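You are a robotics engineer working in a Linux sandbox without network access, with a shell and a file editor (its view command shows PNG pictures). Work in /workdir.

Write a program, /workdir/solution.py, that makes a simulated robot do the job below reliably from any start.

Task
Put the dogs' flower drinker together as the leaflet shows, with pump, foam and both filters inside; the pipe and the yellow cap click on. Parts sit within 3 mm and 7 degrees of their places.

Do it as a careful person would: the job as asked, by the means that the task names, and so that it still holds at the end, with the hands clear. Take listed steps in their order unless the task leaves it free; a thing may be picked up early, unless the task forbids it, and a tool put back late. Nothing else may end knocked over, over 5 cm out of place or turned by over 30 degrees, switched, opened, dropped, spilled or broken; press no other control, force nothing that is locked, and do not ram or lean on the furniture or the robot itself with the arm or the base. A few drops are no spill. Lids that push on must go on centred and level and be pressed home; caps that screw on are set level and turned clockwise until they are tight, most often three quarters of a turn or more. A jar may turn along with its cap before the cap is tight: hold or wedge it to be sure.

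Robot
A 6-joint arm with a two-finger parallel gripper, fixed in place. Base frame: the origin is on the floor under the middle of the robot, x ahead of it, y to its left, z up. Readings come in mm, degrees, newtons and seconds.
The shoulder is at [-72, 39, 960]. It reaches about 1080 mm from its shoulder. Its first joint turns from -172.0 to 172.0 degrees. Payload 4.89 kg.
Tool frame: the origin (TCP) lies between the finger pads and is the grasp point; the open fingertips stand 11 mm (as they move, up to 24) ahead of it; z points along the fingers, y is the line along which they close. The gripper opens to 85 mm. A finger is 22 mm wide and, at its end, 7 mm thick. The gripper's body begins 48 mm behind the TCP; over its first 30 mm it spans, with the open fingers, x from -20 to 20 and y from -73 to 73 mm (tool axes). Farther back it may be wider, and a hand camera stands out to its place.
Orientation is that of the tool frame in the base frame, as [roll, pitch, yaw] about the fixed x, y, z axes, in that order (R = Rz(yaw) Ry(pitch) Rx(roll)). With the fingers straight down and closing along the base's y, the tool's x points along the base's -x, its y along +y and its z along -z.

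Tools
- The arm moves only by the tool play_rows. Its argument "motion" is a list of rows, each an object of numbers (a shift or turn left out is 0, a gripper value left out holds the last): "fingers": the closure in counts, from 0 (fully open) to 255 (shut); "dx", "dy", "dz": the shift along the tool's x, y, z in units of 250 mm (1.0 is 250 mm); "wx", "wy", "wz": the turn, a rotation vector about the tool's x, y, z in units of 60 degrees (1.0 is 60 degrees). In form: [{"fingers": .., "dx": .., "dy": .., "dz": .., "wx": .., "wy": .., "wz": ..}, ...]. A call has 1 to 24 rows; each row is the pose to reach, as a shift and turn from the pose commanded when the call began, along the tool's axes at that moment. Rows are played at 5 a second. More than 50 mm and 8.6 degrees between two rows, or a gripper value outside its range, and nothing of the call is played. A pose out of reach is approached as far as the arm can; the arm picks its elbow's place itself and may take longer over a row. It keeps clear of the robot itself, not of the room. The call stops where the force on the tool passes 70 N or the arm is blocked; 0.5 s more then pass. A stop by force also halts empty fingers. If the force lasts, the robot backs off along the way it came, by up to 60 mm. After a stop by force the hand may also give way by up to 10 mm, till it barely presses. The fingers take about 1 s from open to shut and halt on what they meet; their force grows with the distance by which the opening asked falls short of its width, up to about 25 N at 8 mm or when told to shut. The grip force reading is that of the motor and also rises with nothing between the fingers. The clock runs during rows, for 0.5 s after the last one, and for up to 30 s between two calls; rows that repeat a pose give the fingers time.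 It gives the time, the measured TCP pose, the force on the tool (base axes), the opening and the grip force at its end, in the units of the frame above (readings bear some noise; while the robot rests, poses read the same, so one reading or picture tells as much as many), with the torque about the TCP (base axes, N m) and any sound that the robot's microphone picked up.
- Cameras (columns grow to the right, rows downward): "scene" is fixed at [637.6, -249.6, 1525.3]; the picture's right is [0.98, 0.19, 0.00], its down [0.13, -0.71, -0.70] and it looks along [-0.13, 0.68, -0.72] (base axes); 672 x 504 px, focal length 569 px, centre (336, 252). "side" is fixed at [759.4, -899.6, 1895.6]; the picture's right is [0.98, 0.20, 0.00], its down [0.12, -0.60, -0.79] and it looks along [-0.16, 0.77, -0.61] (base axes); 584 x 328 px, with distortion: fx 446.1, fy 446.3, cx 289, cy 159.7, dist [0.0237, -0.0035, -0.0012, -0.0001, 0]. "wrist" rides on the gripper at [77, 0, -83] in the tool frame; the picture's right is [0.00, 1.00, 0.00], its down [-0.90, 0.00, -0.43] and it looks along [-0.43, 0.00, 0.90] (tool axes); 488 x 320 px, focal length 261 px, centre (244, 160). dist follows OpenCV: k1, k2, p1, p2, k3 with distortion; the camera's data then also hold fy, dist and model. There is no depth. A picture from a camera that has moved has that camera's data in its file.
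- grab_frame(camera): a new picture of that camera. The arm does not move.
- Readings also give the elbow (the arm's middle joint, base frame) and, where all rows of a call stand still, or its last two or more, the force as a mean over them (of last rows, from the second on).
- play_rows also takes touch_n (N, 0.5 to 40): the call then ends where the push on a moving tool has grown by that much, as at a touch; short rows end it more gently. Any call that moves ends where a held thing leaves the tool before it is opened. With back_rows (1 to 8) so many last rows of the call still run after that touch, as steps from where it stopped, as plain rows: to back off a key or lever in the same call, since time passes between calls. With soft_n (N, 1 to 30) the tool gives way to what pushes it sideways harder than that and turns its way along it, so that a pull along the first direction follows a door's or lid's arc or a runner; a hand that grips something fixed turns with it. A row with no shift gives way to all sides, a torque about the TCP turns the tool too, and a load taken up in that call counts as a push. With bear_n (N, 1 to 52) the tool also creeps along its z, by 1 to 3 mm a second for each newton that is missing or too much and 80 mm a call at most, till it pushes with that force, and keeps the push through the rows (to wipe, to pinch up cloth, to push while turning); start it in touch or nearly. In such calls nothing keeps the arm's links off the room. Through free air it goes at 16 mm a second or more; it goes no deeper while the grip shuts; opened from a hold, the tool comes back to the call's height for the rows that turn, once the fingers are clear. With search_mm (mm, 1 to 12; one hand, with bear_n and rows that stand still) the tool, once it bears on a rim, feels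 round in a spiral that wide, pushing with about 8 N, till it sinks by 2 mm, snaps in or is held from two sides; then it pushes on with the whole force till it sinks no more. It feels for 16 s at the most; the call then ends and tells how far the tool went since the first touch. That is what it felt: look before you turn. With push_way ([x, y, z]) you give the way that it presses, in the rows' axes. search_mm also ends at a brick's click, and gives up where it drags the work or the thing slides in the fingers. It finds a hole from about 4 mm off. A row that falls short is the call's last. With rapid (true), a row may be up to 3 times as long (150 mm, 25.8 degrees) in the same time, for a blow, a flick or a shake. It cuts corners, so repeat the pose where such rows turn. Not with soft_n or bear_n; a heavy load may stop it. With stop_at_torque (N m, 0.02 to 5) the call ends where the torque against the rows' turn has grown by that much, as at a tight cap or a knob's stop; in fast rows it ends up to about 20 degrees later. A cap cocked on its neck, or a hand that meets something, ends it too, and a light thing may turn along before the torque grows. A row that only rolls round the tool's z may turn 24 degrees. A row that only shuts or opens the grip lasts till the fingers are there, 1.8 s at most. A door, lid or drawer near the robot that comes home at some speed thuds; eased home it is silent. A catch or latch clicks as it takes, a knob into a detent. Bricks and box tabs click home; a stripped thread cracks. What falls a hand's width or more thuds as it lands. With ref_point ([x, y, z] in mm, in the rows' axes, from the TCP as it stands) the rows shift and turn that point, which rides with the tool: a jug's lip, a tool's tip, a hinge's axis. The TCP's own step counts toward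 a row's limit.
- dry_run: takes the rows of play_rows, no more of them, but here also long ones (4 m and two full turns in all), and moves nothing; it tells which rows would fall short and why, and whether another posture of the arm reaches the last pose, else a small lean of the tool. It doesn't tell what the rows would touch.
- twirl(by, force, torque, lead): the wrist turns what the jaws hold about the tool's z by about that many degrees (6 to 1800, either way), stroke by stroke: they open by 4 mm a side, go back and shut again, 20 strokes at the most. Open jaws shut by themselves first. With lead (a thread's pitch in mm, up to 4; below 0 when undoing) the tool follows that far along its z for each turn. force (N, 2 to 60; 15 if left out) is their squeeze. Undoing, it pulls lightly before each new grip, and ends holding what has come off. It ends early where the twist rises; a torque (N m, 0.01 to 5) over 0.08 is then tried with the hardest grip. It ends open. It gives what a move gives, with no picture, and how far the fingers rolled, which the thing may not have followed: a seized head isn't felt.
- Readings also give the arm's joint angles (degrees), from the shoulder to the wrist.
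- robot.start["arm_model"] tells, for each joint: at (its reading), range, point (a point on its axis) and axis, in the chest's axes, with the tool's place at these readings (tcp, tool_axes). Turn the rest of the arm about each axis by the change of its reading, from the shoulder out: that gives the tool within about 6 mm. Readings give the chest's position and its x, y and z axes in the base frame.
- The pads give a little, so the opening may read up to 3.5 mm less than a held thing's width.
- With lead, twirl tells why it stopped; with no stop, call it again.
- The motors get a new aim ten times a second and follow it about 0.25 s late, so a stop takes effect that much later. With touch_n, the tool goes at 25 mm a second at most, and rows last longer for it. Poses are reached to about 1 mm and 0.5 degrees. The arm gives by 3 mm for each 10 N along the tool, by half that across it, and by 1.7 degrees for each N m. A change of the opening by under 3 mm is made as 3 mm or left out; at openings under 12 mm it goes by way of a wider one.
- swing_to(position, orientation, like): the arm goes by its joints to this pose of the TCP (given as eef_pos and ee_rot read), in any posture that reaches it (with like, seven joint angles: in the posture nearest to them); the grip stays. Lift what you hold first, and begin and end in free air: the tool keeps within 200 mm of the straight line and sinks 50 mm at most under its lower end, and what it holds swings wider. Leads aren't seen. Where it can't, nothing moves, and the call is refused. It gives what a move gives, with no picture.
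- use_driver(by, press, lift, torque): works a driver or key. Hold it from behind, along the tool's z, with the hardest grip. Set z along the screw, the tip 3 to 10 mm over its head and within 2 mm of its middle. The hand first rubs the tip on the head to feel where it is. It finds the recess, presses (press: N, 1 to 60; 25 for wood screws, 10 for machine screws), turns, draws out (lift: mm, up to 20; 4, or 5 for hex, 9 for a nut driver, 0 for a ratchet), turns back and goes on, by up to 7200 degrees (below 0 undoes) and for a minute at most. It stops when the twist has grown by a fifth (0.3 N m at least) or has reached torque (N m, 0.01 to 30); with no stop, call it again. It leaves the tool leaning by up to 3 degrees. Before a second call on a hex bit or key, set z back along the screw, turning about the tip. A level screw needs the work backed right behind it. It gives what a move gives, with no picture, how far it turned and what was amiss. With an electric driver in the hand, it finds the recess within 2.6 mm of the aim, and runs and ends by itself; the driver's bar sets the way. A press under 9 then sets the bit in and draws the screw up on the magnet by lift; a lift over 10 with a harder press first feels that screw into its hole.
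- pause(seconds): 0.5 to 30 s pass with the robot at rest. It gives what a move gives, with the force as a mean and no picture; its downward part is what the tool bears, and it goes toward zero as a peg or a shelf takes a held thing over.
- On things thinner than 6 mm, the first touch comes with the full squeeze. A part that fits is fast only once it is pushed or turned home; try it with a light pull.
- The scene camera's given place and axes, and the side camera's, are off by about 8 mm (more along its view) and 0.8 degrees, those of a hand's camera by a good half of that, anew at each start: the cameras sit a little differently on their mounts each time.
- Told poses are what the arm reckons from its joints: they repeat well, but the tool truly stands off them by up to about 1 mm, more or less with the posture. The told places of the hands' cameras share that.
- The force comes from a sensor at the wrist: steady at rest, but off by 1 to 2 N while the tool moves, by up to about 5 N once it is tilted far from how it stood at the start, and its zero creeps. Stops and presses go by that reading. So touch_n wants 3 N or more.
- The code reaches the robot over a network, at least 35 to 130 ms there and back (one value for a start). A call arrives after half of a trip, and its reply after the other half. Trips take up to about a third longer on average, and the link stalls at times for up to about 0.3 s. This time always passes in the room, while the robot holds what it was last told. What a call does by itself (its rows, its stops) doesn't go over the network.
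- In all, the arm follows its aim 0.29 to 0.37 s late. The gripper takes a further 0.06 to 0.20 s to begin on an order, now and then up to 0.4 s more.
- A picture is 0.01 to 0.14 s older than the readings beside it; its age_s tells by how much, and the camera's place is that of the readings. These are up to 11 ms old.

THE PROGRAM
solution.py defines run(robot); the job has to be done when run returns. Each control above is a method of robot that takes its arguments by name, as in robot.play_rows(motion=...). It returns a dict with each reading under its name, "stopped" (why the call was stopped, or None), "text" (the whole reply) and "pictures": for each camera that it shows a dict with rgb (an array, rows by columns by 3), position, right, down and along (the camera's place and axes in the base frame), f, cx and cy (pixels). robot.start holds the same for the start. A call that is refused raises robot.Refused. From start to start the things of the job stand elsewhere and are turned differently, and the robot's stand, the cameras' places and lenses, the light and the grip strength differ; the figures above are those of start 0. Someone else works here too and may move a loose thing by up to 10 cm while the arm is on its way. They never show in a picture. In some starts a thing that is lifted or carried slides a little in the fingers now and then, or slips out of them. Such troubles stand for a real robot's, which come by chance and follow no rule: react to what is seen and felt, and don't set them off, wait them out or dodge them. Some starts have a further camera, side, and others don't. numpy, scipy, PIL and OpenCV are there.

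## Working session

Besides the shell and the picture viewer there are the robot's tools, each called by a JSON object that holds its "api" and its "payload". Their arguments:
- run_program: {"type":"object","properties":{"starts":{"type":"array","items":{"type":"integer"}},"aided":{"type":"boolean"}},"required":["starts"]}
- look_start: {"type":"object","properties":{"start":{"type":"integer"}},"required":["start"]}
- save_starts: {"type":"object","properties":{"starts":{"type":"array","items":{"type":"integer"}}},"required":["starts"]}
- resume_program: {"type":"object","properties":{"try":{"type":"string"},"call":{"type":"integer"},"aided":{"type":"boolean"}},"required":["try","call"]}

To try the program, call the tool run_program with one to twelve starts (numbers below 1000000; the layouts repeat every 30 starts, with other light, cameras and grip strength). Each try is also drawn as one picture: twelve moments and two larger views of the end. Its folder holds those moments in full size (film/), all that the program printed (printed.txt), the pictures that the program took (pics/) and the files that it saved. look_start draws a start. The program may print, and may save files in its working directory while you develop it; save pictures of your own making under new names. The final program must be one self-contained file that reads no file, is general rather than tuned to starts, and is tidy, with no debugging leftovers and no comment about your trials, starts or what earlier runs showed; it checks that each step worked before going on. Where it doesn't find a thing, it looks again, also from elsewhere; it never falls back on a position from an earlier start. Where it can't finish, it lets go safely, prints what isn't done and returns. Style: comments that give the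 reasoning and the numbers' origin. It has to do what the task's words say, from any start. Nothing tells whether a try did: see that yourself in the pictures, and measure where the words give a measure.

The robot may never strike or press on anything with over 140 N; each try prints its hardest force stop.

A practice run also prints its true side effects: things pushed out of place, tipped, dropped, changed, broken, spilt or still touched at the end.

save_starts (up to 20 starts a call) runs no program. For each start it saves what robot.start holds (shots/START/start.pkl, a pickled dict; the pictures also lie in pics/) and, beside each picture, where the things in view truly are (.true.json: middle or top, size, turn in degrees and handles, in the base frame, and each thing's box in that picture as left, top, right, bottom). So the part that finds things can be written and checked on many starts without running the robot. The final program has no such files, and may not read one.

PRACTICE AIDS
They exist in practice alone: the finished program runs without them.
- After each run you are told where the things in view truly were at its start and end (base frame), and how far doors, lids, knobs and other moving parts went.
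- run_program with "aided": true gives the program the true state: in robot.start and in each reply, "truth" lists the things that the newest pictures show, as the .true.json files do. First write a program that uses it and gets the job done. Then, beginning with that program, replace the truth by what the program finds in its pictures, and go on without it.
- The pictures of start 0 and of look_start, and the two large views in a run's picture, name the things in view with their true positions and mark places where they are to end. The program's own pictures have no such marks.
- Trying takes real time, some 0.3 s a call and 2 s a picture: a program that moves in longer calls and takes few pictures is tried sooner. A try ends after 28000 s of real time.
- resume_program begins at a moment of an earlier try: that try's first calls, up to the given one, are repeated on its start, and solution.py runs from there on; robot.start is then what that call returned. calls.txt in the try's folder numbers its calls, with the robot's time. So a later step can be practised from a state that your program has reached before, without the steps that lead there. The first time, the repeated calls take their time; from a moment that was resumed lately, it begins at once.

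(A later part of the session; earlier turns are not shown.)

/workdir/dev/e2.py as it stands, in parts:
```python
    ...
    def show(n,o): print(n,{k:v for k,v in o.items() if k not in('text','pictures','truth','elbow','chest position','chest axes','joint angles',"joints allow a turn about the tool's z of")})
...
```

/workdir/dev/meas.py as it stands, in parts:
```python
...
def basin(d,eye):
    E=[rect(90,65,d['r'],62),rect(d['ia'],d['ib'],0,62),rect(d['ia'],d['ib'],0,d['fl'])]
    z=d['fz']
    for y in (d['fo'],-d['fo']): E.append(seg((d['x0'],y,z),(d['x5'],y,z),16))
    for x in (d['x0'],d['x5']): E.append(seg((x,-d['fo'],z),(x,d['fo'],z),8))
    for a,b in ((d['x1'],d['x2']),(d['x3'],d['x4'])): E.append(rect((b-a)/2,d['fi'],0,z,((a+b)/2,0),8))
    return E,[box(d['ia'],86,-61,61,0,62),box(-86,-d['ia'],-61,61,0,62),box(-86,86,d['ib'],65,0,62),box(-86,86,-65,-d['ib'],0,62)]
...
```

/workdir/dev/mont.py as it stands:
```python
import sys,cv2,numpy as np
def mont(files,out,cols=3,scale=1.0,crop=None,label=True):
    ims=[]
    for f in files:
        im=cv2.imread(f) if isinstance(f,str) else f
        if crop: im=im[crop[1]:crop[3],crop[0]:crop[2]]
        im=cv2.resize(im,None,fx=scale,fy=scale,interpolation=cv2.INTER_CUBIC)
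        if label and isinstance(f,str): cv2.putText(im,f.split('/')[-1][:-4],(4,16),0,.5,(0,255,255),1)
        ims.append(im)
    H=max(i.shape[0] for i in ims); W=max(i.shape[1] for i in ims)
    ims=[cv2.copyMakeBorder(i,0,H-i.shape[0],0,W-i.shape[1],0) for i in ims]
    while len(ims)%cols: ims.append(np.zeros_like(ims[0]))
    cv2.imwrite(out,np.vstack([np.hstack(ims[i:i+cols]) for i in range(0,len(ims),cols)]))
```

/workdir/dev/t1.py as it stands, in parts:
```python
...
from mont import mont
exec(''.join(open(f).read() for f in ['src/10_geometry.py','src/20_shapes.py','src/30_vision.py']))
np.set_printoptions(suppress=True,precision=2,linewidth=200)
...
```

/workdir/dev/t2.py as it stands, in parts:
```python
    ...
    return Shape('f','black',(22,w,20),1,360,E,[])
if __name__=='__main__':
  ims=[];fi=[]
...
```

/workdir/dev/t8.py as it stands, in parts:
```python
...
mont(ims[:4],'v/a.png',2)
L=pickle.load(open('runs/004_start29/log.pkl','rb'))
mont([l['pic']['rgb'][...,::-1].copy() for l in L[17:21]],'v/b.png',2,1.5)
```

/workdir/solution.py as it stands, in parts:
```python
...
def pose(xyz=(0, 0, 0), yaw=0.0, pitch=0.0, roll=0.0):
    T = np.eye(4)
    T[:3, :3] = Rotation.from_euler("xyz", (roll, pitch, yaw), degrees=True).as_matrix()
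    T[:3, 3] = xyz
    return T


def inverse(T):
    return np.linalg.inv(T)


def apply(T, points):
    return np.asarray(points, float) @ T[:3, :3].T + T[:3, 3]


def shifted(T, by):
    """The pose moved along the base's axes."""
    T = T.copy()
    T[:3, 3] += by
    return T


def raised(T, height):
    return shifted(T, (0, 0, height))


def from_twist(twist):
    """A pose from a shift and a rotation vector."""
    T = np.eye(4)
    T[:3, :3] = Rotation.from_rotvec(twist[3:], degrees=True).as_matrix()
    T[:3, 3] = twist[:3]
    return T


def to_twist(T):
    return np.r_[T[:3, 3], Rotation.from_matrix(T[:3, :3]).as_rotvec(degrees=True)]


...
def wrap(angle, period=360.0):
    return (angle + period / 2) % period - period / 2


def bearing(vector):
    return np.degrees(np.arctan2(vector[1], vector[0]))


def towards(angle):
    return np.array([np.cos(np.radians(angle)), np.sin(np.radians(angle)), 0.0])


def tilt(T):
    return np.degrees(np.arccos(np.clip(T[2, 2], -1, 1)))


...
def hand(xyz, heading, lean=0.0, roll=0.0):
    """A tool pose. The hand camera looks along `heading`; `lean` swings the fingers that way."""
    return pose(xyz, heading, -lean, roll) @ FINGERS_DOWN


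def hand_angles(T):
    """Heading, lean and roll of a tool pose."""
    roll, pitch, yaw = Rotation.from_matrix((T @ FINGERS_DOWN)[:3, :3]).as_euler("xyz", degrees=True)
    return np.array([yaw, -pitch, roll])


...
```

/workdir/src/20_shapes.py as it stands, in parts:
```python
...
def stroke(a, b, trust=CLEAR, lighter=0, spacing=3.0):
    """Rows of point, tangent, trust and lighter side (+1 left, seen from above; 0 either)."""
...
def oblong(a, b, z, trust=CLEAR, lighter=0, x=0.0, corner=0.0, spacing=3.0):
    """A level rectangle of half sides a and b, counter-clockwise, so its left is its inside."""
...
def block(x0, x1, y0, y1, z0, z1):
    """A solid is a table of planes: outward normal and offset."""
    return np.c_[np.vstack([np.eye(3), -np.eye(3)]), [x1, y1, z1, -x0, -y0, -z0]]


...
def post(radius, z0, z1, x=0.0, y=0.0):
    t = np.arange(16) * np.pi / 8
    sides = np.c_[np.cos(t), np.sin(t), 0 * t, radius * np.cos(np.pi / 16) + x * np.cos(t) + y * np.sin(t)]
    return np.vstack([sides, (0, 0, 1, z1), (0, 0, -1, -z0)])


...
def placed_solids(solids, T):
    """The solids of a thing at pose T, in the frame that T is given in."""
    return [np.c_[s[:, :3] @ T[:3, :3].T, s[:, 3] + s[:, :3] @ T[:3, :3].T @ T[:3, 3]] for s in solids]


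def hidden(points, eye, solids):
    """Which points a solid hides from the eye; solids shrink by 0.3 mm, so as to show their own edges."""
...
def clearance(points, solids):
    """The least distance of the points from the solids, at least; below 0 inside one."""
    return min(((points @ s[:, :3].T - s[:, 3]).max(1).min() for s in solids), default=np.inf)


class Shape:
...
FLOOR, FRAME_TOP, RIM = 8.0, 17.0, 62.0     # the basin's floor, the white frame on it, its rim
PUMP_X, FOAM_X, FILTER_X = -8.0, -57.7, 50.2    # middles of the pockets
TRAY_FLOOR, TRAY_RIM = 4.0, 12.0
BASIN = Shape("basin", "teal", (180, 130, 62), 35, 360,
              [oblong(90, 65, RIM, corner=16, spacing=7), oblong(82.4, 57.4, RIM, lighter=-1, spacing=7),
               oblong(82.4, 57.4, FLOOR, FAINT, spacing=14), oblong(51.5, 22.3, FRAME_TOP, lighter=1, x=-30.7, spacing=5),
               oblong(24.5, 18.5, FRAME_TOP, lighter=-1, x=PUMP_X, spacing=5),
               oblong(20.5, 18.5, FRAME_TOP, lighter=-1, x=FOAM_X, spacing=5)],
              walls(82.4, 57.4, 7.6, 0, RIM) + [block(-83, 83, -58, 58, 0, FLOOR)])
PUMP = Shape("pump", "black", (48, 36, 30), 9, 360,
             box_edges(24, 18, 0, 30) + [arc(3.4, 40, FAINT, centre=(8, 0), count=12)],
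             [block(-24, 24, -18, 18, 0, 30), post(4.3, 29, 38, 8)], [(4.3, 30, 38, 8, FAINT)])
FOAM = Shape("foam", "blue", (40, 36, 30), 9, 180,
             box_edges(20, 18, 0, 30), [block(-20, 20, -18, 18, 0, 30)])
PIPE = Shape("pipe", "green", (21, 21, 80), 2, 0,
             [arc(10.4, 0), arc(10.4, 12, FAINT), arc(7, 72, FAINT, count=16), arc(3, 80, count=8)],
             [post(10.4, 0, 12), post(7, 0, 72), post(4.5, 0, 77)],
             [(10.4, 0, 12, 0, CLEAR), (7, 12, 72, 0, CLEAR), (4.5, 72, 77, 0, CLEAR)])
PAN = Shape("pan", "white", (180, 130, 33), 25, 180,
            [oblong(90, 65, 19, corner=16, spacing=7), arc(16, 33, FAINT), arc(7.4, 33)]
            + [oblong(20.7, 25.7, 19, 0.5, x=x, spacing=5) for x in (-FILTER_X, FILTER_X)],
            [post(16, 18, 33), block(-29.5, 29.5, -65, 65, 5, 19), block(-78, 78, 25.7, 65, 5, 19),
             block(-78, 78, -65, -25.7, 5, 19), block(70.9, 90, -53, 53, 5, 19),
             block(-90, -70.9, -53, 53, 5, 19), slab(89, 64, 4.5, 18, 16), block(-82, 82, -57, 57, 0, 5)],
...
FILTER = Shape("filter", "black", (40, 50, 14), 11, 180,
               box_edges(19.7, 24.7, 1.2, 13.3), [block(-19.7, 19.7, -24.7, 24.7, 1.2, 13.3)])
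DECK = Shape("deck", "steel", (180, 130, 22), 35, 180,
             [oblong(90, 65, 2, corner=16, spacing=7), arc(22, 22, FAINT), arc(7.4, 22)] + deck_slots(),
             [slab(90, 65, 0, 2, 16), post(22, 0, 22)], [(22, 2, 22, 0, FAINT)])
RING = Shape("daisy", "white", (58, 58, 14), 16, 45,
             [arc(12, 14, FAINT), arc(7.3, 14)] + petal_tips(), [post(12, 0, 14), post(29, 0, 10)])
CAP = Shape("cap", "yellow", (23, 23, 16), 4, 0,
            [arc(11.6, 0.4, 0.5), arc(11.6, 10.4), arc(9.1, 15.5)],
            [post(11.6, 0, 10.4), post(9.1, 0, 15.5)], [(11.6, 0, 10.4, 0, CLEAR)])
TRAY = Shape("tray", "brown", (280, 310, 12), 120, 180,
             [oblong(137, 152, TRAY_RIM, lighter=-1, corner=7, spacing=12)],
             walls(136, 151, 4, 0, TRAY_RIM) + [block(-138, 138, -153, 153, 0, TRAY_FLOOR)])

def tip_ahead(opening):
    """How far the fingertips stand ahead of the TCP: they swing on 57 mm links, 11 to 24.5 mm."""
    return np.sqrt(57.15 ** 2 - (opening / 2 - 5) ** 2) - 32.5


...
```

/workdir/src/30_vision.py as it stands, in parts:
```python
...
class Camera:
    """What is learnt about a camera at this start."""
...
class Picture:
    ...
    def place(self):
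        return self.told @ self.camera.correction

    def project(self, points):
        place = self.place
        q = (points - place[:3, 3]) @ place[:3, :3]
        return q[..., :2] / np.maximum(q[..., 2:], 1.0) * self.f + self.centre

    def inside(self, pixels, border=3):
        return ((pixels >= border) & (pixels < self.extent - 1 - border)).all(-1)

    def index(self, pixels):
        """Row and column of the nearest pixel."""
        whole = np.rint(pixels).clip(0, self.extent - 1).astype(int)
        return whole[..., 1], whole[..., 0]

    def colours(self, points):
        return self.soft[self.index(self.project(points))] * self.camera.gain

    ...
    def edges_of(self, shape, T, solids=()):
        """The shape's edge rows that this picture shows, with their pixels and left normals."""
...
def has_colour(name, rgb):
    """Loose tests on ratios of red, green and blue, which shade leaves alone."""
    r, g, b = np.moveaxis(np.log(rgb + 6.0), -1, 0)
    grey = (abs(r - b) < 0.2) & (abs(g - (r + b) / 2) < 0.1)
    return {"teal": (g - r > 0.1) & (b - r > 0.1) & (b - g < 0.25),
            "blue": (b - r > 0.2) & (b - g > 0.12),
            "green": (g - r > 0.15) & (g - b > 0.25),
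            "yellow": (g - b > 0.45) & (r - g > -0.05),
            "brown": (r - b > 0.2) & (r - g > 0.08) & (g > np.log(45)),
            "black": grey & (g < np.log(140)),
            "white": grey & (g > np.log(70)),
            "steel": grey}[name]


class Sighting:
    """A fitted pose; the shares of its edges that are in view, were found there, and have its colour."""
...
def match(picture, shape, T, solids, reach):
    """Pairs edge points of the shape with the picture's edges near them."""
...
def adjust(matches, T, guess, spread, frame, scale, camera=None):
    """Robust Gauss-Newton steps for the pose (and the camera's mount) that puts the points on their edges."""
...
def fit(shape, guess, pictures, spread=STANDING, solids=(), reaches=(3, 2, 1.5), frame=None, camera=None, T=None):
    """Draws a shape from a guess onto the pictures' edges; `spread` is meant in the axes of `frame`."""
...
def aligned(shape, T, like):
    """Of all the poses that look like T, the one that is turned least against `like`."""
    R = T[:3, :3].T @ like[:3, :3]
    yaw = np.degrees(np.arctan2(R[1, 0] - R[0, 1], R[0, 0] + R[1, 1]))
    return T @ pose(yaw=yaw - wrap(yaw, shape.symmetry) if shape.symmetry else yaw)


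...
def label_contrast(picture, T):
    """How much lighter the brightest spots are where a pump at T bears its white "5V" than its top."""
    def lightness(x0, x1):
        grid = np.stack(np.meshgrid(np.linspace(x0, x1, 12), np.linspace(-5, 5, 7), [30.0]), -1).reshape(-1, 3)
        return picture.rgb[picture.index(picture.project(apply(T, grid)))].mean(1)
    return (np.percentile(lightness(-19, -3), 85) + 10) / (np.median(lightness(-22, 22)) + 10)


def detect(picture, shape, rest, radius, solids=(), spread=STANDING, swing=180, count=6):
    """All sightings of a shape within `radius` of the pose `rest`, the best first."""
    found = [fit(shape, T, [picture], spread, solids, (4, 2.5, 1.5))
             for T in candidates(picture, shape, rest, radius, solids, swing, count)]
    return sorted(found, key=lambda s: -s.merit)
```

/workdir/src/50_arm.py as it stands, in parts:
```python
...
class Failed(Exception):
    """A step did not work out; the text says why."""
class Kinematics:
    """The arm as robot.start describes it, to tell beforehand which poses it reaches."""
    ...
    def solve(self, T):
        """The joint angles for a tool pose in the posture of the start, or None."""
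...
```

View /workdir/v/a.png

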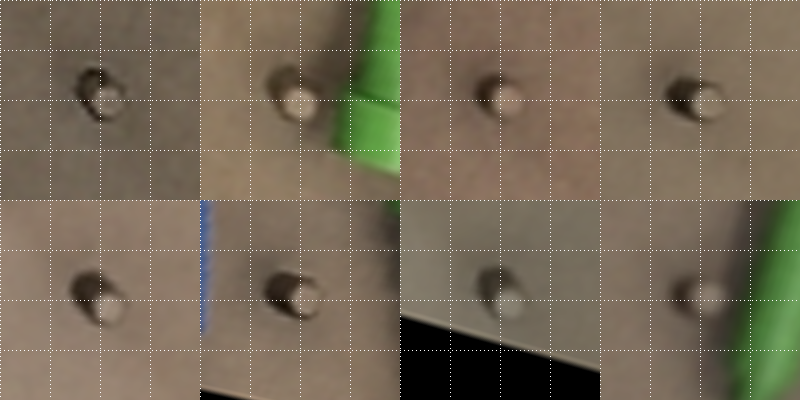

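```bash
cd /workdir; export OMP_NUM_THREADS=1; python3 - <<'E'
s=open('src/20_shapes.py').read()
s=s.replace("[oblong(137, 152, TRAY_RIM, lighter=-1, corner=7, spacing=12)]","[oblong(139, 153, TRAY_RIM, lighter=-1, corner=7, spacing=12)]")
i=s.index('def tip_ahead')
s=s[:i].rstrip()+'''
PEG = post(4, 0, 16, 91, -90)       # stands in the tray that holds the pipe
# An A3 board that leans back by 27 degrees; the solid takes in its stand.
LEAFLET = Shape("leaflet", "white", (135, 420, 265), 40, 360,
                [stroke((-67, y, 0), (67, y, 265), spacing=12) for y in (-210, 210)]
                + [stroke((x, -210, z), (x, 210, z), spacing=12) for x, z in ((-67, 0), (67, 265))],
                [np.vstack([block(-67, 130, -210, 210, 0, 265), (-0.892, 0, 0.451, 60)])])


def tip_ahead(opening):
    """How far the fingertips stand ahead of the TCP: they swing on 57 mm links, 11 to 24.5 mm."""
    return np.sqrt(57.15 ** 2 - (opening / 2 - 5) ** 2) - 32.5


def finger_solids(opening):
    """What hides things from the hand camera, in the tool frame: two fingers and their links."""
    tip, half = tip_ahead(opening), opening / 2
    return [block(-12.5, 12.5, half - 1, half + 10, tip - 40, tip + 1.5),
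            block(-12.5, 12.5, -half - 10, 1 - half, tip - 40, tip + 1.5),
            block(-9, 9, half, half + 20, tip - 40, tip - 8), block(-9, 9, -half - 20, -half, tip - 40, tip - 8),
            block(-21, 21, -80, 80, -120, tip - 37)]


def skin(x0, x1, y0, y1, z0, z1, spacing):
    """Points on the faces of a box."""
    axes = [np.linspace(a, b, int(np.ceil((b - a) / spacing)) + 1) for a, b in ((x0, x1), (y0, y1), (z0, z1))]
    points = np.stack(np.meshgrid(*axes), -1).reshape(-1, 3)
    return points[((points == (x0, y0, z0)) | (points == (x1, y1, z1))).any(1)]


def fingertip_points(opening):
    tip, half = tip_ahead(opening), opening / 2
    one = np.vstack([skin(-11, 11, half, half + 7.5, tip - 12, tip, 4),
                     skin(-11, 11, half, half + 14, tip - 36, tip - 18, 9)])
    return np.vstack([one, one * (1, -1, 1)])


def body_points(opening):
    """The fingers' links, the gripper's body, the wrist and the camera."""
    half = opening / 2
    link = skin(-18, 18, half, half + 31, -48, tip_ahead(opening) - 42, 13)
    return np.vstack([link, link * (1, -1, 1), skin(-20, 20, -73, 73, -78, -48, 13),
                      skin(-45, 45, -55, 55, -300, -90, 35), skin(50, 105, -35, 35, -110, -65, 18)])
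'''
open('src/20_shapes.py','w').write(s)
s=open('src/30_vision.py').read()
s=s.replace('''"brown": (r - b > 0.2) & (r - g > 0.08) & (g > np.log(45)),''','''"brown": (r - b > 0.15) & (r - g > 0.05),''')
open('src/30_vision.py','w').write(s)
s=open('src/50_arm.py').read()
s=s.rstrip()+'''


OPEN = 85.0
LENS = np.array([77.0, 0.0, -83.0])         # the hand camera's place in the tool frame
SIGHT = np.array([-0.43, 0.0, 0.903])       # and the way it looks


def counts(opening):
    """The finger order for an opening, from the openings read at these orders."""
    return float(np.interp(opening, (0, 1.5, 18.0, 35.3, 52.4, 68.5, 85.2), (255, 247, 200, 150, 100, 50, 0)))


class Arm:
    def __init__(self, robot):
        self.robot, self.kinematics = robot, Kinematics(robot.start)
        self.note(robot.start)

    def note(self, reply, expected=None):
        roll, pitch, yaw = reply["ee_rot"]
        self.T = self.aim = pose(reply["eef_pos"], yaw, pitch, roll)
        self.joints = np.array(reply["joint angles"])[self.kinematics.used]
        self.opening, self.text = reply["gripper_width"], reply.get("text", "")
        self.force = np.array(reply["contact_force"])
        if expected is not None and not reply["stopped"]:
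            # Rows count from the commanded pose, of which the arm leaves up to a quarter degree undone.
            turn = to_twist(inverse(self.T) @ expected)[3:]
            self.aim = self.T @ from_twist(np.r_[0, 0, 0, turn * min(1, 0.27 / (np.linalg.norm(turn) + 1e-9))])
        return reply.get("stopped")

    def reaches(self, T):
        return self.kinematics.solve(T) is not None

    def play(self, poses, opening=None, **options):
        """Goes through the poses; returns why it was stopped, or None."""
        for first in range(0, len(poses), 24):
            batch = poses[first:first + 24]
            rows = [dict(zip(("dx", "dy", "dz", "wx", "wy", "wz"),
                             (to_twist(inverse(self.aim) @ T) / (250, 250, 250, 60, 60, 60)).tolist()))
                    for T in batch]
            if opening is not None:
                rows[0]["fingers"] = counts(opening)
            try:
                stopped = self.note(self.robot.play_rows(motion=rows, **options), batch[-1])
            except self.robot.Refused as refusal:
                raise Failed(f"the arm refused a move ({refusal})") from refusal
            if stopped:
                return stopped
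        return None

    def line(self, A, B, step=40.0):
        """Poses from A to B. The hand turns the way that keeps the last joint within its range."""
        ends = []
        for T in (A, B):
            angles, q = hand_angles(T), self.kinematics.solve(T)
            q = self.joints if q is None else q
            angles[0] += 360 * round((q[0] - q[5] - angles[0]) / 360)
            ends.append(np.r_[T[:3, 3], angles])
        change = ends[1] - ends[0]
        count = int(max(np.linalg.norm(change[:3]) / step, np.abs(change[3:]).sum() / 7.5)) + 1
        return [hand(v[:3], *v[3:]) for v in ends[0] + np.arange(1, count + 1)[:, None] / count * change]

    def go(self, goal, step=40.0, opening=None, **options):
        """A straight move; returns why it was stopped, or None."""
        return self.play(self.line(self.aim, goal, step), opening, **options)

    def travel(self, goal, solids, load=np.empty((0, 3)), opening=None):
        """Up, over everything in the way, and down: a move that ends downward ends true sideways."""
        points = np.vstack([fingertip_points(self.opening)[::4], body_points(OPEN), load])
        start = self.aim
        for height in min(start[2, 3], goal[2, 3]) + np.arange(0, 450, 20):
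            up, over = raised(start, max(0, height - start[2, 3])), raised(goal, max(6, height - goal[2, 3]))
            way = self.line(up, over)
            # The arm cuts the corners of its rows by up to 15 mm.
            if all(clearance(apply(T, points), solids) > 18 for T in [up] + way) and all(map(self.reaches, way)):
                rise = self.line(start, up) if up[2, 3] > start[2, 3] + 1 else []
                stopped = self.play(rise + way + self.line(over, goal, 25), opening)
                if stopped:
                    raise Failed(f"a move was {stopped}")
                return
        raise Failed("there is no free way")

    def grip(self, opening):
        self.play([self.aim] * 2, opening)
'''
open('src/50_arm.py','w').write(s)
E
cat > src/60_bench.py <<'E'


# ------------------------------------------------------------------------------------------------
# The bench: what stands where, and how the robot finds that out
# ------------------------------------------------------------------------------------------------

class Part:
    def __init__(self, shape, seat):
        self.shape, self.seat = shape, seat     # the seat is its place in the basin's frame
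        self.T = None                           # where it was last seen, while it is loose
        self.fitted = False


LYING = pose((0, 0, 10.4), pitch=93.2) @ pose((0, 0, -12))      # the pipe rests on its collar and its far end
ROUGH = np.array([20, 20, 3, 1, 1, 10])     # a loose part lies on the table, in a tray, or on a tray's rim
NEAR = np.array([20, 20, 3, 3, 3, 10])


class Bench:
    def __init__(self, robot, arm, parts):
        self.robot, self.arm, self.parts = robot, arm, parts
        self.cameras = {name: Camera() for name in robot.start["pictures"]}
        self.basin, self.trays, self.fixtures = None, [], []

    @property
    def table(self):
        return self.basin[2, 3]

    def place_of(self, part):
        return self.basin @ part.seat if part.fitted else part.T

    def things(self, but=None):
        """The solids of the basin and of all parts but one."""
        solids = placed_solids(BASIN.solids, self.basin)
        for part in self.parts:
            if part is not but and self.place_of(part) is not None:
                solids += placed_solids(part.shape.solids, self.place_of(part))
        return solids

    def obstacles(self, but=None):
        return self.things(but) + self.fixtures + [np.array([[0, 0, 1, self.table]])]

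    def snap(self, name="wrist"):
        fingers = placed_solids(finger_solids(self.arm.opening), self.arm.T) if name == "wrist" else ()
        return Picture(self.robot.grab_frame(camera=name)["pictures"][name], self.cameras[name], fingers)

    def view(self, point, distance, turn=0.0, lean=0.0):
        """A hand picture of a point, from the pose nearest to the wanted one that is in reach and free."""
        heading, solids = self.arm.kinematics.azimuth(point) + turn, self.obstacles()
        body = np.vstack([fingertip_points(OPEN), body_points(OPEN)])
        changes = itertools.product((0, 30, 60, 120), (0, -30, 30, -60, 60, -turn), (0, 8, -8, 16, -16, 24, -24, 35))
        for farther, aside, more in sorted(changes, key=lambda c: c[0] + abs(c[1]) / 2 + 2 * abs(c[2])):
            T = hand((0, 0, 0), heading + aside, lean + more)
            T = shifted(T, point - apply(T, LENS + (distance + farther) * SIGHT))
            if clearance(apply(T, body), solids) > 25 and self.arm.reaches(T):
                self.arm.travel(T, solids, opening=OPEN)
                return self.snap()
        raise Failed("no view of that place is in reach")

    def balance(self, picture):
        """Takes out a camera's colour cast by the table top round the basin, whose beige is known."""
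        ring = apply(self.basin, oblong(115, 90, 0, spacing=20)[:, :3])
        ring = ring[picture.inside(picture.project(ring)) & ~hidden(ring, picture.place[:3, 3], self.things())]
        if len(ring):
            tone = np.log(picture.colours(ring) + 6)
            picture.camera.gain *= np.exp((0.01, 0, -0.13) - np.median(tone - tone[:, 1:2], 0))

    def find_basin(self):
        """The basin and the leaflet, to about 25 mm, by a fixed camera."""
        for name in [n for n in ("scene", "side") if n in self.cameras]:
            picture = self.snap(name)
            found = detect(picture, BASIN, pose((600, 400, 740)), 500, spread=np.array([20, 20, 10, 1, 1, 10]))
            if found and found[0].merit > 0.6:
                break
        else:
            raise Failed("the basin was not found")
        self.basin = pose(found[0].T[:3, 3], bearing(found[0].T[:3, 0]))
        self.balance(picture)
        azimuth = self.arm.kinematics.azimuth(self.basin[:3, 3])
        behind = pose(self.basin[:3, 3] + 260 * towards(azimuth), azimuth)
        found = detect(picture, LEAFLET, behind, 250, spread=np.array([30, 30, 5, 1, 1, 10]), swing=45)
        if found and found[0].support > 0.7:
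            self.fixtures += placed_solids(LEAFLET.solids, found[0].T)
        else:
            for aside in (-150, 150):
                self.fixtures += placed_solids(LEAFLET.solids, behind @ pose((-60, aside, 0)))

    def calibrate(self):
        """The hand camera's true mount and the basin's true place, from views all round the basin."""
        camera, pictures, matches = self.cameras["wrist"], [], []
        free = np.array([50, 50, 20, 0.01, 0.01, 20])
        for turn, lean, distance in ((0, -15, 330), (90, -22, 210), (140, 0, 250), (0, 22, 210),
                                     (-90, -22, 210), (-140, 0, 250)):
            picture = self.view(apply(self.basin, BASIN.middle), distance, turn, lean)
            if not pictures:
                self.balance(picture)
            found = [s for rise in ((0,) if pictures else (-16, -8, 0, 8, 16))
                     for s in detect(picture, BASIN, raised(self.basin, rise), 25 if pictures else 50,
                                     spread=np.array([20, 20, 10, 1, 1, 10]), swing=5 if pictures else 180, count=4)]
            best = max(found, key=lambda s: s.merit, default=Sighting(None))
            if best.merit < 0.6:
                raise Failed("the basin is not where it was")
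            if not pictures:
                self.basin = pose(best.T[:3, 3], bearing(best.T[:3, 0]))
            pictures.append(picture)
            matches.append(match(picture, BASIN, best.T, (), 1.5))
            for scale in (5, 0.5):
                self.basin = adjust(matches, self.basin, self.basin, free, pose(self.basin[:3, 3]), scale, camera)
        whole = fit(BASIN, self.basin, pictures, free, reaches=(1.5, 1.5, 1.5), camera=camera)
        if whole.support < 0.75:
            raise Failed("the views of the basin do not agree")
        self.basin = whole.T

    def plausible(self, part, sighting, picture):
        """No thing lies inside another, and only the pump's right end bears its label."""
        points = apply(sighting.T, part.shape.edges[:, :3])
        return (clearance(points, self.things(part)) > -4
                and (part.shape is not PUMP or label_contrast(picture, sighting.T) > 1.45))

    def spot(self, part, picture, centre, radius):
        """The best sighting of a loose part within `radius` of a place."""
        rest = pose((*centre[:2], self.table + TRAY_FLOOR)) @ (LYING if part.shape is PIPE else np.eye(4))
        found = detect(picture, part.shape, rest, radius, self.things(part), ROUGH, count=8)
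        return next((s for s in found if self.plausible(part, s, picture)), Sighting(None))

    def survey(self):
        """Looks at the trays on both sides of the basin, and notes all parts that show."""
        azimuth, views = self.arm.kinematics.azimuth(self.basin[:3, 3]), []
        for side in (-1, 1):
            centre = self.basin[:3, 3] + 300 * towards(azimuth + 90 * side) - 40 * towards(azimuth)
            views.append((self.view(centre, 430, azimuth - self.arm.kinematics.azimuth(centre), -15), centre))
        for part in sorted(self.parts, key=lambda p: -p.shape.size.prod()):
            best = max((self.spot(part, picture, centre, 280) for picture, centre in views), key=lambda s: s.merit)
            if best.merit > 0.5:
                part.T = best.T
            debug("survey", part, best)
        for picture, centre in views:
            found = detect(picture, TRAY, pose(centre, azimuth - 90), 150, self.things(), swing=45)
            if found and found[0].support > 0.5:
                self.trays.append(found[0].T)
                self.fixtures += placed_solids(TRAY.solids, found[0].T)
                if centre is views[1][1]:
                    self.fixtures += placed_solids([PEG], found[0].T)
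            debug("tray", None, found[0] if found else None)

    def recognise(self, part, picture):
        """A loose part's pose in a close picture, whether it has stayed or has been moved."""
        found = detect(picture, part.shape, part.T, 10, self.things(part), NEAR, swing=12, count=3)
        if found and found[0].merit > 0.75 and self.plausible(part, found[0], picture):
            return found[0]
        return self.spot(part, picture, part.T[:3, 3], 140)

    def examine(self, part):
        """A first close look at a loose part; returns the picture."""
        for _ in range(3):
            if part.T is None:
                raise Failed(f"the {part.shape.name} was not found")
            picture = self.view(apply(part.T, part.shape.middle), 170 + part.shape.reach / 2, 0, -22)
            sighting = self.recognise(part, picture)
            debug("examine", part, sighting)
            part.T = sighting.T if sighting.merit > 0.6 else None
            if part.T is not None:
                return picture
E
cat > src/70_fitter.py <<'E'


# ------------------------------------------------------------------------------------------------
# Taking and fitting parts
# ------------------------------------------------------------------------------------------------

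class Grasp:
    """A way to hold a part: the tool's pose in the part's frame, with the fingertips' middle at `tips`."""

    def __init__(self, tips, heading, lean, width, cost=0.0, frame=np.eye(4)):
        self.width, self.cost = width, cost
        self.T = frame @ hand(tips, heading, lean) @ pose((0, 0, -tip_ahead(width)))


def grasps(shape):
    if shape is PIPE:
        # A hand that leans by 45 degrees over the lying pipe leans the other way when the pipe stands.
        # The pads' lowest corners, 11 mm off their middle, come 5.5 mm under the pipe's axis.
        flat = inverse(pose(pitch=90))
        return [Grasp((along, 0, 11 * np.sin(np.radians(lean)) - 5.5), 0, -lean, 14,
                      abs(lean - 45) / 3 + abs(along - 48) / 3, flat)
                for lean in (45, 37, 53, 30) for along in (48, 40, 56)]
    around = range(0, 360, 15)
    # Headings, width, height of the fingertips over the part's underside, cost.
    kinds = {PUMP: [((0, 180), 36, 12.5, 0)], FOAM: [((0, 180), 36, 12.5, 0)],
             PAN: [(around, 32, 21, 0)], DECK: [(around, 44, 6, 0)],
             FILTER: [((0, 180), 50, 6, 0), ((0, 180), 50, 9, 10), ((90, 270), 40, 6, 20)],
             RING: [(np.arange(22.5, 360, 45), 55.5, 2.5, 0)], CAP: [(around, 23.2, 2.5, 0)]}[shape]
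    return [Grasp((0, 0, low + 11 * abs(np.sin(np.radians(lean)))), heading, lean, width, cost + abs(lean))
            for headings, width, low, cost in kinds for heading in headings for lean in (0, 10, -10, 20, -20)]


PLAY = 5.0      # room on each side of a part when the fingers come down or let go
HELD = np.array([6, 1, 6, 2, 8, 5])         # how a part may shift in the fingers, in the tool's axes
UNMOVED = np.array([2, 0.5, 0.3, 0.5, 0.5, 2])


class Fitter:
    def __init__(self, arm, bench):
        self.arm, self.bench = arm, bench

    def room(self, T, grasp, solids):
        """The room round the opened hand at a pose and just above it; the hand's body wants 6 mm more."""
        opening = grasp.width + 2 * PLAY
        tips = np.vstack([fingertip_points(grasp.width), fingertip_points(opening)])
        return min(min(clearance(apply(raised(T, rise), tips), solids),
                       clearance(apply(raised(T, rise), body_points(opening)), solids) - 6) for rise in (0, 15, 45))

    def awkward(self, T):
        """The camera is best on the robot's side of the hand, and a leaning hand best keeps to that side too."""
        heading, lean, _ = hand_angles(T)
        return abs(wrap(heading - self.arm.kinematics.azimuth(T[:3, 3]))) / 30

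    def usable(self, T, grasp, solids):
        return all(self.arm.reaches(raised(T, rise)) for rise in (0, 90)) and self.room(T, grasp, solids) > 0.5

    def seats(self, part, grasp):
        """The poses in which a part may sit, the handiest first."""
        step = part.shape.symmetry or 15
        seats = [self.bench.basin @ part.seat @ pose(yaw=yaw) for yaw in range(0, 360, step)]
        return sorted(seats, key=lambda seat: self.awkward(seat @ grasp.T))

    def choose(self, part):
        """The best grasp that works both where the part lies and at its seat, and that seat."""
        solids = self.bench.obstacles(part)
        lying = part.T
        if part.shape is PIPE:
            lying = aligned(PIPE, part.T, pose(yaw=bearing(part.T[:3, 2]), pitch=90))
        ranked = sorted(grasps(part.shape), key=lambda g: g.cost + self.awkward(lying @ g.T))
        for wanted in (4, 0.5):
            for grasp in ranked:
                T = lying @ grasp.T
                if self.usable(T, grasp, solids) and self.room(T, grasp, self.bench.things(part)) > wanted:
                    for seat in self.seats(part, grasp):
                        if self.usable(seat @ grasp.T, grasp, solids):
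                            part.T = lying
                            return grasp, inverse(self.bench.basin) @ seat
        raise Failed(f"the {part.shape.name} lies where no grasp works")

    def take(self, part, grasp, first):
        """Grips a part and lifts it; returns its pose in the tool frame."""
        arm, bench, shape = self.arm, self.bench, part.shape
        hover = 25 + shape.size[2] * (shape is not PIPE) + 20
        arm.travel(raised(part.T @ grasp.T, hover), bench.obstacles(), opening=OPEN)
        picture = bench.snap()
        sighting = fit(shape, part.T, [first, picture], NEAR, bench.things(part))
        debug("hover", part, sighting)
        if fit(shape, sighting.T, [picture], NEAR, bench.things(part), ()).support < 0.55:
            raise Failed(f"the {shape.name} has moved")
        part.T = aligned(shape, sighting.T, part.T)
        goal = part.T @ grasp.T
        stopped = arm.play([raised(goal, hover - 8)] * 4, grasp.width + 2 * PLAY) or arm.go(goal, 6, touch_n=5)
        if stopped:
            raise Failed(f"the fingers met something at the {shape.name}")
        arm.grip(grasp.width - 9)
        debug("grip", part, None, arm.opening)
        if not grasp.width - 10 * (shape is FOAM) - 4.5 < arm.opening < grasp.width + 2:
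            raise Failed(f"the fingers missed the {shape.name}")
        held = inverse(arm.T) @ part.T
        if arm.go(raised(arm.aim, 40), 12):
            raise Failed(f"the {shape.name} slipped out")
        return held

    def in_hand(self, part, held, picture):
        """The part's pose in the tool frame as a picture shows it."""
        tool, shape = self.arm.T, part.shape
        loose = fit(shape, tool @ held, [picture], HELD, reaches=(8, 5, 3, 2, 1.5), frame=tool @ pose((0, 0, 15)))
        firm = fit(shape, tool @ held, [picture], UNMOVED, frame=tool @ pose((0, 0, 15)))
        debug("held loose", part, loose, to_twist(inverse(tool) @ loose.T @ inverse(held)))
        debug("held firm", part, firm, to_twist(inverse(tool) @ firm.T @ inverse(held)))
        return inverse(tool) @ (firm.T if firm.support > loose.support - 0.1 else loose.T)

    def put(self, part, grasp, seat, held):
        arm, bench, shape = self.arm, self.bench, part.shape
        part.T = None
        solids = bench.obstacles(part)
        load = apply(held, shape.edges[::3, :3])
        goal = bench.basin @ seat @ inverse(held)
        top = max(apply(bench.basin @ p.seat, (0, 0, p.shape.size[2]))[2] for p in bench.parts
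                  if p.fitted) if any(p.fitted for p in bench.parts) else 0
        hover = max(top, bench.table + RIM) + 20 - (bench.basin @ seat)[2, 3]
        arm.travel(raised(goal, hover), solids, load)
        picture = bench.snap()
        held = self.in_hand(part, held, picture)
        covers = placed_solids(shape.solids, arm.T @ held)
        for p in bench.parts:
            if p.fitted:
                covers += placed_solids(p.shape.solids, bench.place_of(p))
        sighting = fit(BASIN, bench.basin, [picture], solids=covers)
        debug("basin", None, sighting, to_twist(inverse(bench.basin) @ sighting.T))
        goal = bench.basin @ seat @ inverse(held)
        stopped = arm.go(raised(goal, -3), 5, touch_n=6)
        debug("down", part, None, stopped, to_twist(inverse(bench.basin @ seat) @ arm.T @ held), arm.force)
        if shape in (PIPE, CAP):
            stopped = arm.play([arm.aim] * 12, bear_n=25, push_way=(arm.T[:3, :3].T @ (0, 0, -1)).tolist())
            debug("push", part, None, arm.text, to_twist(inverse(bench.basin @ seat) @ arm.T @ held), arm.force)
            arm.go(raised(arm.aim, 0.5))
        arm.grip(grasp.width + 2 * PLAY)
        arm.go(raised(arm.aim, hover), 12)
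        part.fitted = True
        sighting = fit(shape, bench.basin @ seat, [bench.snap()], NEAR, bench.things(part), (5, 3, 2, 1.5))
        debug("placed", part, sighting, to_twist(inverse(bench.basin @ seat) @ sighting.T))

    def install(self, part):
        first = self.bench.examine(part)
        grasp, seat = self.choose(part)
        held = self.take(part, grasp, first)
        self.put(part, grasp, seat, held)


def run(robot):
    parts = [Part(FOAM, pose((FOAM_X, 0, FLOOR))), Part(PUMP, pose((PUMP_X, 0, FLOOR))), Part(PIPE, pose((0, 0, 38))),
             Part(PAN, pose((0, 0, 57))), Part(FILTER, pose((-FILTER_X, 0, 62))), Part(FILTER, pose((FILTER_X, 0, 62))),
             Part(DECK, pose((0, 0, 76))), Part(RING, pose((0, 0, 98))), Part(CAP, pose((0, 0, 112)))]
    arm = Arm(robot)
    bench = Bench(robot, arm, parts)
    fitter = Fitter(arm, bench)
    bench.find_basin()
    bench.calibrate()
    bench.survey()
    for part in parts:
        fitter.install(part)
E
cat > dev/tail.py <<'E'


# ---- development only ----
import pickle, time, traceback, os
np.set_printoptions(suppress=True, precision=1, linewidth=200)
_NAMES = {'drinker pump': PUMP, 'filter foam': FOAM, 'filter pan': PAN, 'charcoal filter': FILTER, 'drinking deck': DECK, 'daisy ring': RING, 'riser pipe': PIPE, 'spout cap': CAP, 'drinker parts tray': TRAY, 'drinker basin': BASIN}
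_R = None
def debug(what, part, s, *more):
    out = '[%d] %s %s' % (_R.n, what, part.shape.name if part else '')
    if s is not None and s.T is not None:
        out += ' m%.2f s%.2f c%.2f v%.2f' % (s.merit, s.support, s.colour, s.share)
        if part is not None:
            c = apply(s.T, part.shape.middle); out += ' at %s' % c
            ts = [t for t in _R.truth or [] if _NAMES.get(t['name']) is part.shape]
            if ts:
                t = min(ts, key=lambda t: np.linalg.norm(c - t['centre'])); out += ' err %s tilt %d/%.0f' % (c - t['centre'], t['tilt'], tilt(s.T))
    print(out, *more)
def _pack(r):
    r = dict(r)
    if r.get('pictures'):
        r['pictures'] = {k: dict(v, rgb=cv2.imencode('.png', np.asarray(v['rgb']))[1]) for k, v in r['pictures'].items()}
    return r
class _Logger:
    def __init__(s, robot):
        s.r, s.start, s.Refused, s.n = robot, robot.start, robot.Refused, 0
        s.log, s.truth = [('start', {}, _pack(robot.start))], robot.start.get('truth')
    def __getattr__(s, name):
        def call(**k):
            s.n += 1
            try: r = getattr(s.r, name)(**k)
            except s.Refused as e:
                s.log.append((name, k, {'refused': str(e)})); raise
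            s.log.append((name, k, _pack(r)))
            if r.get('truth') and name == 'grab_frame': s.truth = r['truth']
            return r
        return call
_run = run
def run(robot):
    global _R
    _R = _Logger(robot); t = time.process_time()
    try: _run(_R)
    except Exception: traceback.print_exc(file=__import__('sys').stdout)
    print('cpu %.0f calls %d' % (time.process_time() - t, _R.n))
    if not getattr(robot, 'offline', False): pickle.dump(_R.log, open('log.pkl', 'wb'))
E
cat > dev/build.sh <<'E'
cd /workdir; cat src/*.py dev/tail.py > solution.py; python3 -c "import ast;ast.parse(open('solution.py').read())"
E
sh dev/build.sh; wc -l solution.py
```

```text
1067 solution.py
```

{"api": "run_program", "payload": {"starts": [16], "aided": true}}

```text
start 16: the program ran to its end; ended at 72 s after 19 calls; force stops 0; side effects: none; picture: runs/007_start16/film.png
truly, at the start (base frame, mm): drinker basin middle [605.0, 431.0, 771.0], turned 18.0 degrees; drinker pump middle [279.0, 603.0, 764.0], turned 2.0 degrees; filter foam middle [376.0, 587.0, 759.0], turned 79.0 degrees; filter pan middle [420.0, 722.0, 760.0], turned -32.0 degrees; charcoal filter middle [716.0, 294.0, 751.0], turned -55.0 degrees; charcoal filter middle [730.0, 215.0, 751.0], turned -54.0 degrees; drinking deck middle [885.0, 299.0, 755.0], turned -54.0 degrees; daisy ring middle [832.0, 168.0, 751.0], turned -54.0 degrees; riser pipe middle [430.0, 516.0, 753.0], turned 49.0 degrees; spout cap middle [809.0, 249.0, 752.0], turned 31.0 degrees
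truly, at the end (base frame, mm): drinker basin middle [605.0, 431.0, 771.0], turned 18.0 degrees; drinker pump middle [279.0, 603.0, 764.0], turned 2.0 degrees; filter foam middle [376.0, 587.0, 759.0], turned 79.0 degrees; filter pan middle [420.0, 722.0, 760.0], turned -32.0 degrees; charcoal filter middle [716.0, 294.0, 751.0], turned -55.0 degrees; charcoal filter middle [730.0, 215.0, 751.0], turned -54.0 degrees; drinking deck middle [885.0, 299.0, 755.0], turned -54.0 degrees; daisy ring middle [832.0, 168.0, 751.0], turned -54.0 degrees; riser pipe middle [430.0, 516.0, 753.0], turned 49.0 degrees; spout cap middle [809.0, 249.0, 752.0], turned 31.0 degrees; drinker parts tray middle [388.0, 671.0, 748.0], turned -32.0 degrees; teal t-shirt middle [203.0, 905.0, 786.0], its own corners (two of the hem, then the upper outer ends) [[243.0, 805.0, 742.0], [233.0, 841.0, 741.0], [300.0, 865.0, 770.0], [289.0, 855.0, 744.0]], the middle of its top edge [177.0, 962.0, 819.0], 13% lying open
[17] survey pan m0.99 s0.99 c0.90 v0.99 at [419.5 722.2 761.1] err [-0.5  0.2  1.1] tilt 0/0
[17] survey deck m0.95 s0.95 c1.00 v0.81 at [886.6 301.  754.8] err [ 1.6  2.  -0.2] tilt 0/1
[17] survey pump m0.76 s0.76 c1.00 v1.00 at [277.7 603.8 758.2] err [-1.3  0.8 -5.8] tilt 0/0
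[17] survey daisy m0.99 s0.99 c0.93 v1.00 at [832.9 169.3 748.4] err [ 0.9  1.3 -2.6] tilt 0/0
[17] survey foam m1.00 s1.00 c0.99 v1.00 at [374.7 587.  758.6] err [-1.3 -0.  -0.4] tilt 0/0
[17] survey pipe m0.91 s0.91 c0.88 v1.00 at [428.3 516.4 753.8] err [-1.7  0.4  0.8] tilt 93/93
[17] survey filter m0.97 s0.97 c1.00 v1.00 at [716.7 296.8 748.3] err [ 0.7  2.8 -2.7] tilt 0/0
[17] survey filter m0.97 s0.97 c1.00 v1.00 at [716.7 296.8 748.3] err [ 0.7  2.8 -2.7] tilt 0/0
[17] survey cap m0.82 s0.82 c1.00 v1.00 at [808.9 250.1 750.7] err [-0.1  1.1 -1.3] tilt 0/0
[17] tray  m0.90 s0.90 c0.98 v0.58
[17] tray  m0.91 s0.91 c0.98 v0.90
[19] examine foam m1.00 s1.00 c1.00 v1.00 at [374.6 587.2 760.3] err [-1.4  0.2  1.3] tilt 0/0
Traceback (most recent call last):
  File "solution.py", line 1064, in run
    try: _run(_R)
         ~~~~^^^^
  File "solution.py", line 1023, in run
    fitter.install(part)
    ~~~~~~~~~~~~~~^^^^^^
  File "solution.py", line 1007, in install
    grasp, seat = self.choose(part)
                  ~~~~~~~~~~~^^^^^^
  File "solution.py", line 939, in choose
    raise Failed(f"the {part.shape.name} lies where no grasp works")
<run_path>.Failed: the foam lies where no grasp works
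cpu 55 calls 19
```

```bash
cd /workdir; export OMP_NUM_THREADS=1; cat > dev/rp.py <<'E'
"""offline replay: from rp import *; g=replay('runs/007_start16')"""
import pickle,sys,glob,cv2,numpy as np
sys.path[:0]=['dev','.']
from mont import mont
class End(BaseException): pass
def unpack(r):
    r=dict(r)
    if r.get('pictures'): r['pictures']={k:dict(v,rgb=cv2.imdecode(v['rgb'],1)) for k,v in r['pictures'].items()}
    return r
def getlog(d): return pickle.load(open(glob.glob('runs/'+d+'/log.pkl')[0],'rb'))
class Fake:
    offline=True
    class Refused(Exception): pass
    def __init__(s,d,stop=None): s.L=getlog(d); s.start=unpack(s.L[0][2]); s.i=0; s.stop=stop or len(s.L)
    def __getattr__(s,name):
        def call(**k):
            s.i+=1
            if s.i>=s.stop: raise End('end')
            n,kk,r=s.L[s.i]
            if n!=name: raise End('diverged at %d: %s vs %s'%(s.i,name,n))
            if 'refused' in r: raise s.Refused(r['refused'])
            return unpack(r)
        return call
def source(d=None):
    return ''.join(open(f).read() for f in sorted(glob.glob('src/*.py'))+['dev/tail.py']) if d is None else open(glob.glob('runs/'+d+'/solution.py')[0]).read()
def replay(d,stop=None,quiet=False,own=False):
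    g={'__name__':'sol'}; src=source(d if own else None); open('/tmp/sol.py','w').write(src); exec(compile(src,'/tmp/sol.py','exec'),g)
    if quiet: g['debug']=lambda *a:None
    g['_R']=g['_Logger'](Fake(d,stop)); loc={}
    try: g['_run'](g['_R'])
    except BaseException as e:
        print('->',repr(e)); tb=e.__traceback__
        if not isinstance(e,(End,g['Failed'])): import traceback; traceback.print_exc()
        while tb: loc.update(tb.tb_frame.f_locals if tb.tb_frame.f_code.co_name not in('call','replay') else {}); tb=tb.tb_next
    return {**g,**loc}
def draw(pic,items,size=500,box=None):
    U=[pic.edges_of(sh,T)[1] for sh,T in items]; u=np.vstack(U) if U else np.zeros((0,2))
    lo,hi=(u.min(0)-12,u.max(0)+12) if box is None and len(u) else (np.zeros(2),pic.extent)
    k=size/(hi-lo).max()
    im=cv2.warpAffine(pic.rgb[...,::-1].copy(),np.array([[k,0,-k*lo[0]],[0,k,-k*lo[1]]],float),tuple(((hi-lo)*k).astype(int)),flags=cv2.INTER_CUBIC).clip(0,255).astype(np.uint8)
    for u,c in zip(U,[(0,0,255),(0,255,255),(255,0,255),(0,255,0)]*9):
        for a in (u-lo)*k: cv2.circle(im,tuple((a*16).astype(int)),14,c,-1,cv2.LINE_AA,4)
    return im
E
ls runs/007_start16; python3 - <<'E'
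s=open('src/60_bench.py').read()
s=s.replace("points = apply(sighting.T, part.shape.edges[:, :3])","points = apply(sighting.T, np.vstack([part.shape.edges[:, :3], part.shape.middle]))")
open('src/60_bench.py','w').write(s)
E
cat > /tmp/a.py <<'E'
import sys; sys.path[:0]=['dev']
from rp import *
globals().update(replay('007*'))
for g_ in ranked[:3]:
    T=lying@g_.T; print(arm.reaches(T),fitter.room(T,g_,solids),[(arm.reaches(s@g_.T),fitter.room(s@g_.T,g_,solids)) for s in fitter.seats(part,g_)])
g_=ranked[0]; T=fitter.seats(part,g_)[0]@g_.T
for P in (fingertip_points(46),body_points(46)):
  print([round(clearance(apply(T,P),[s]),1) for s in solids[:5]])
E
time python3 /tmp/a.py
```

```text
calls.txt
film
film.png
pics
printed.txt
solution.pyTraceback (most recent call last):
  File "/tmp/a.py", line 3, in <module>
    globals().update(replay('007*'))
                     ~~~~~~^^^^^^^^
  File "/workdir/dev/rp.py", line 29, in replay
    g['_R']=g['_Logger'](Fake(d,stop)); loc={}
                         ~~~~^^^^^^^^
  File "/workdir/dev/rp.py", line 14, in __init__
    def __init__(s,d,stop=None): s.L=getlog(d); s.start=unpack(s.L[0][2]); s.i=0; s.stop=stop or len(s.L)
                                     ~~~~~~^^^
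  File "/workdir/dev/rp.py", line 10, in getlog
    def getlog(d): return pickle.load(open(glob.glob('runs/'+d+'/log.pkl')[0],'rb'))
                                           ~~~~~~~~~~~~~~~~~~~~~~~~~~~~~~~^^^
IndexError: list index out of range

real	0m0.286s
user	0m0.213s
sys	0m0.017s
```

```bash
cd /workdir; export OMP_NUM_THREADS=1; python3 - <<'E'
s=open('dev/tail.py').read()
s=s.replace("if not getattr(robot, 'offline', False): pickle","pickle")
open('dev/tail.py','w').write(s)
s=open('src/20_shapes.py').read()
s=s.replace("""skin(-11, 11, half, half + 14, tip - 36, tip - 18, 9)])""","""skin(-11, 11, half, half + 14, tip - 28, tip - 18, 8),
                     skin(-14, 14, half, half + 24, tip - 42, tip - 35, 9)])""")
s=s.replace("tip_ahead(opening) - 42, 13)","max(-47, tip_ahead(opening) - 50), 13)")
open('src/20_shapes.py','w').write(s)
E
sh dev/build.sh
```

```text
(no output)
```

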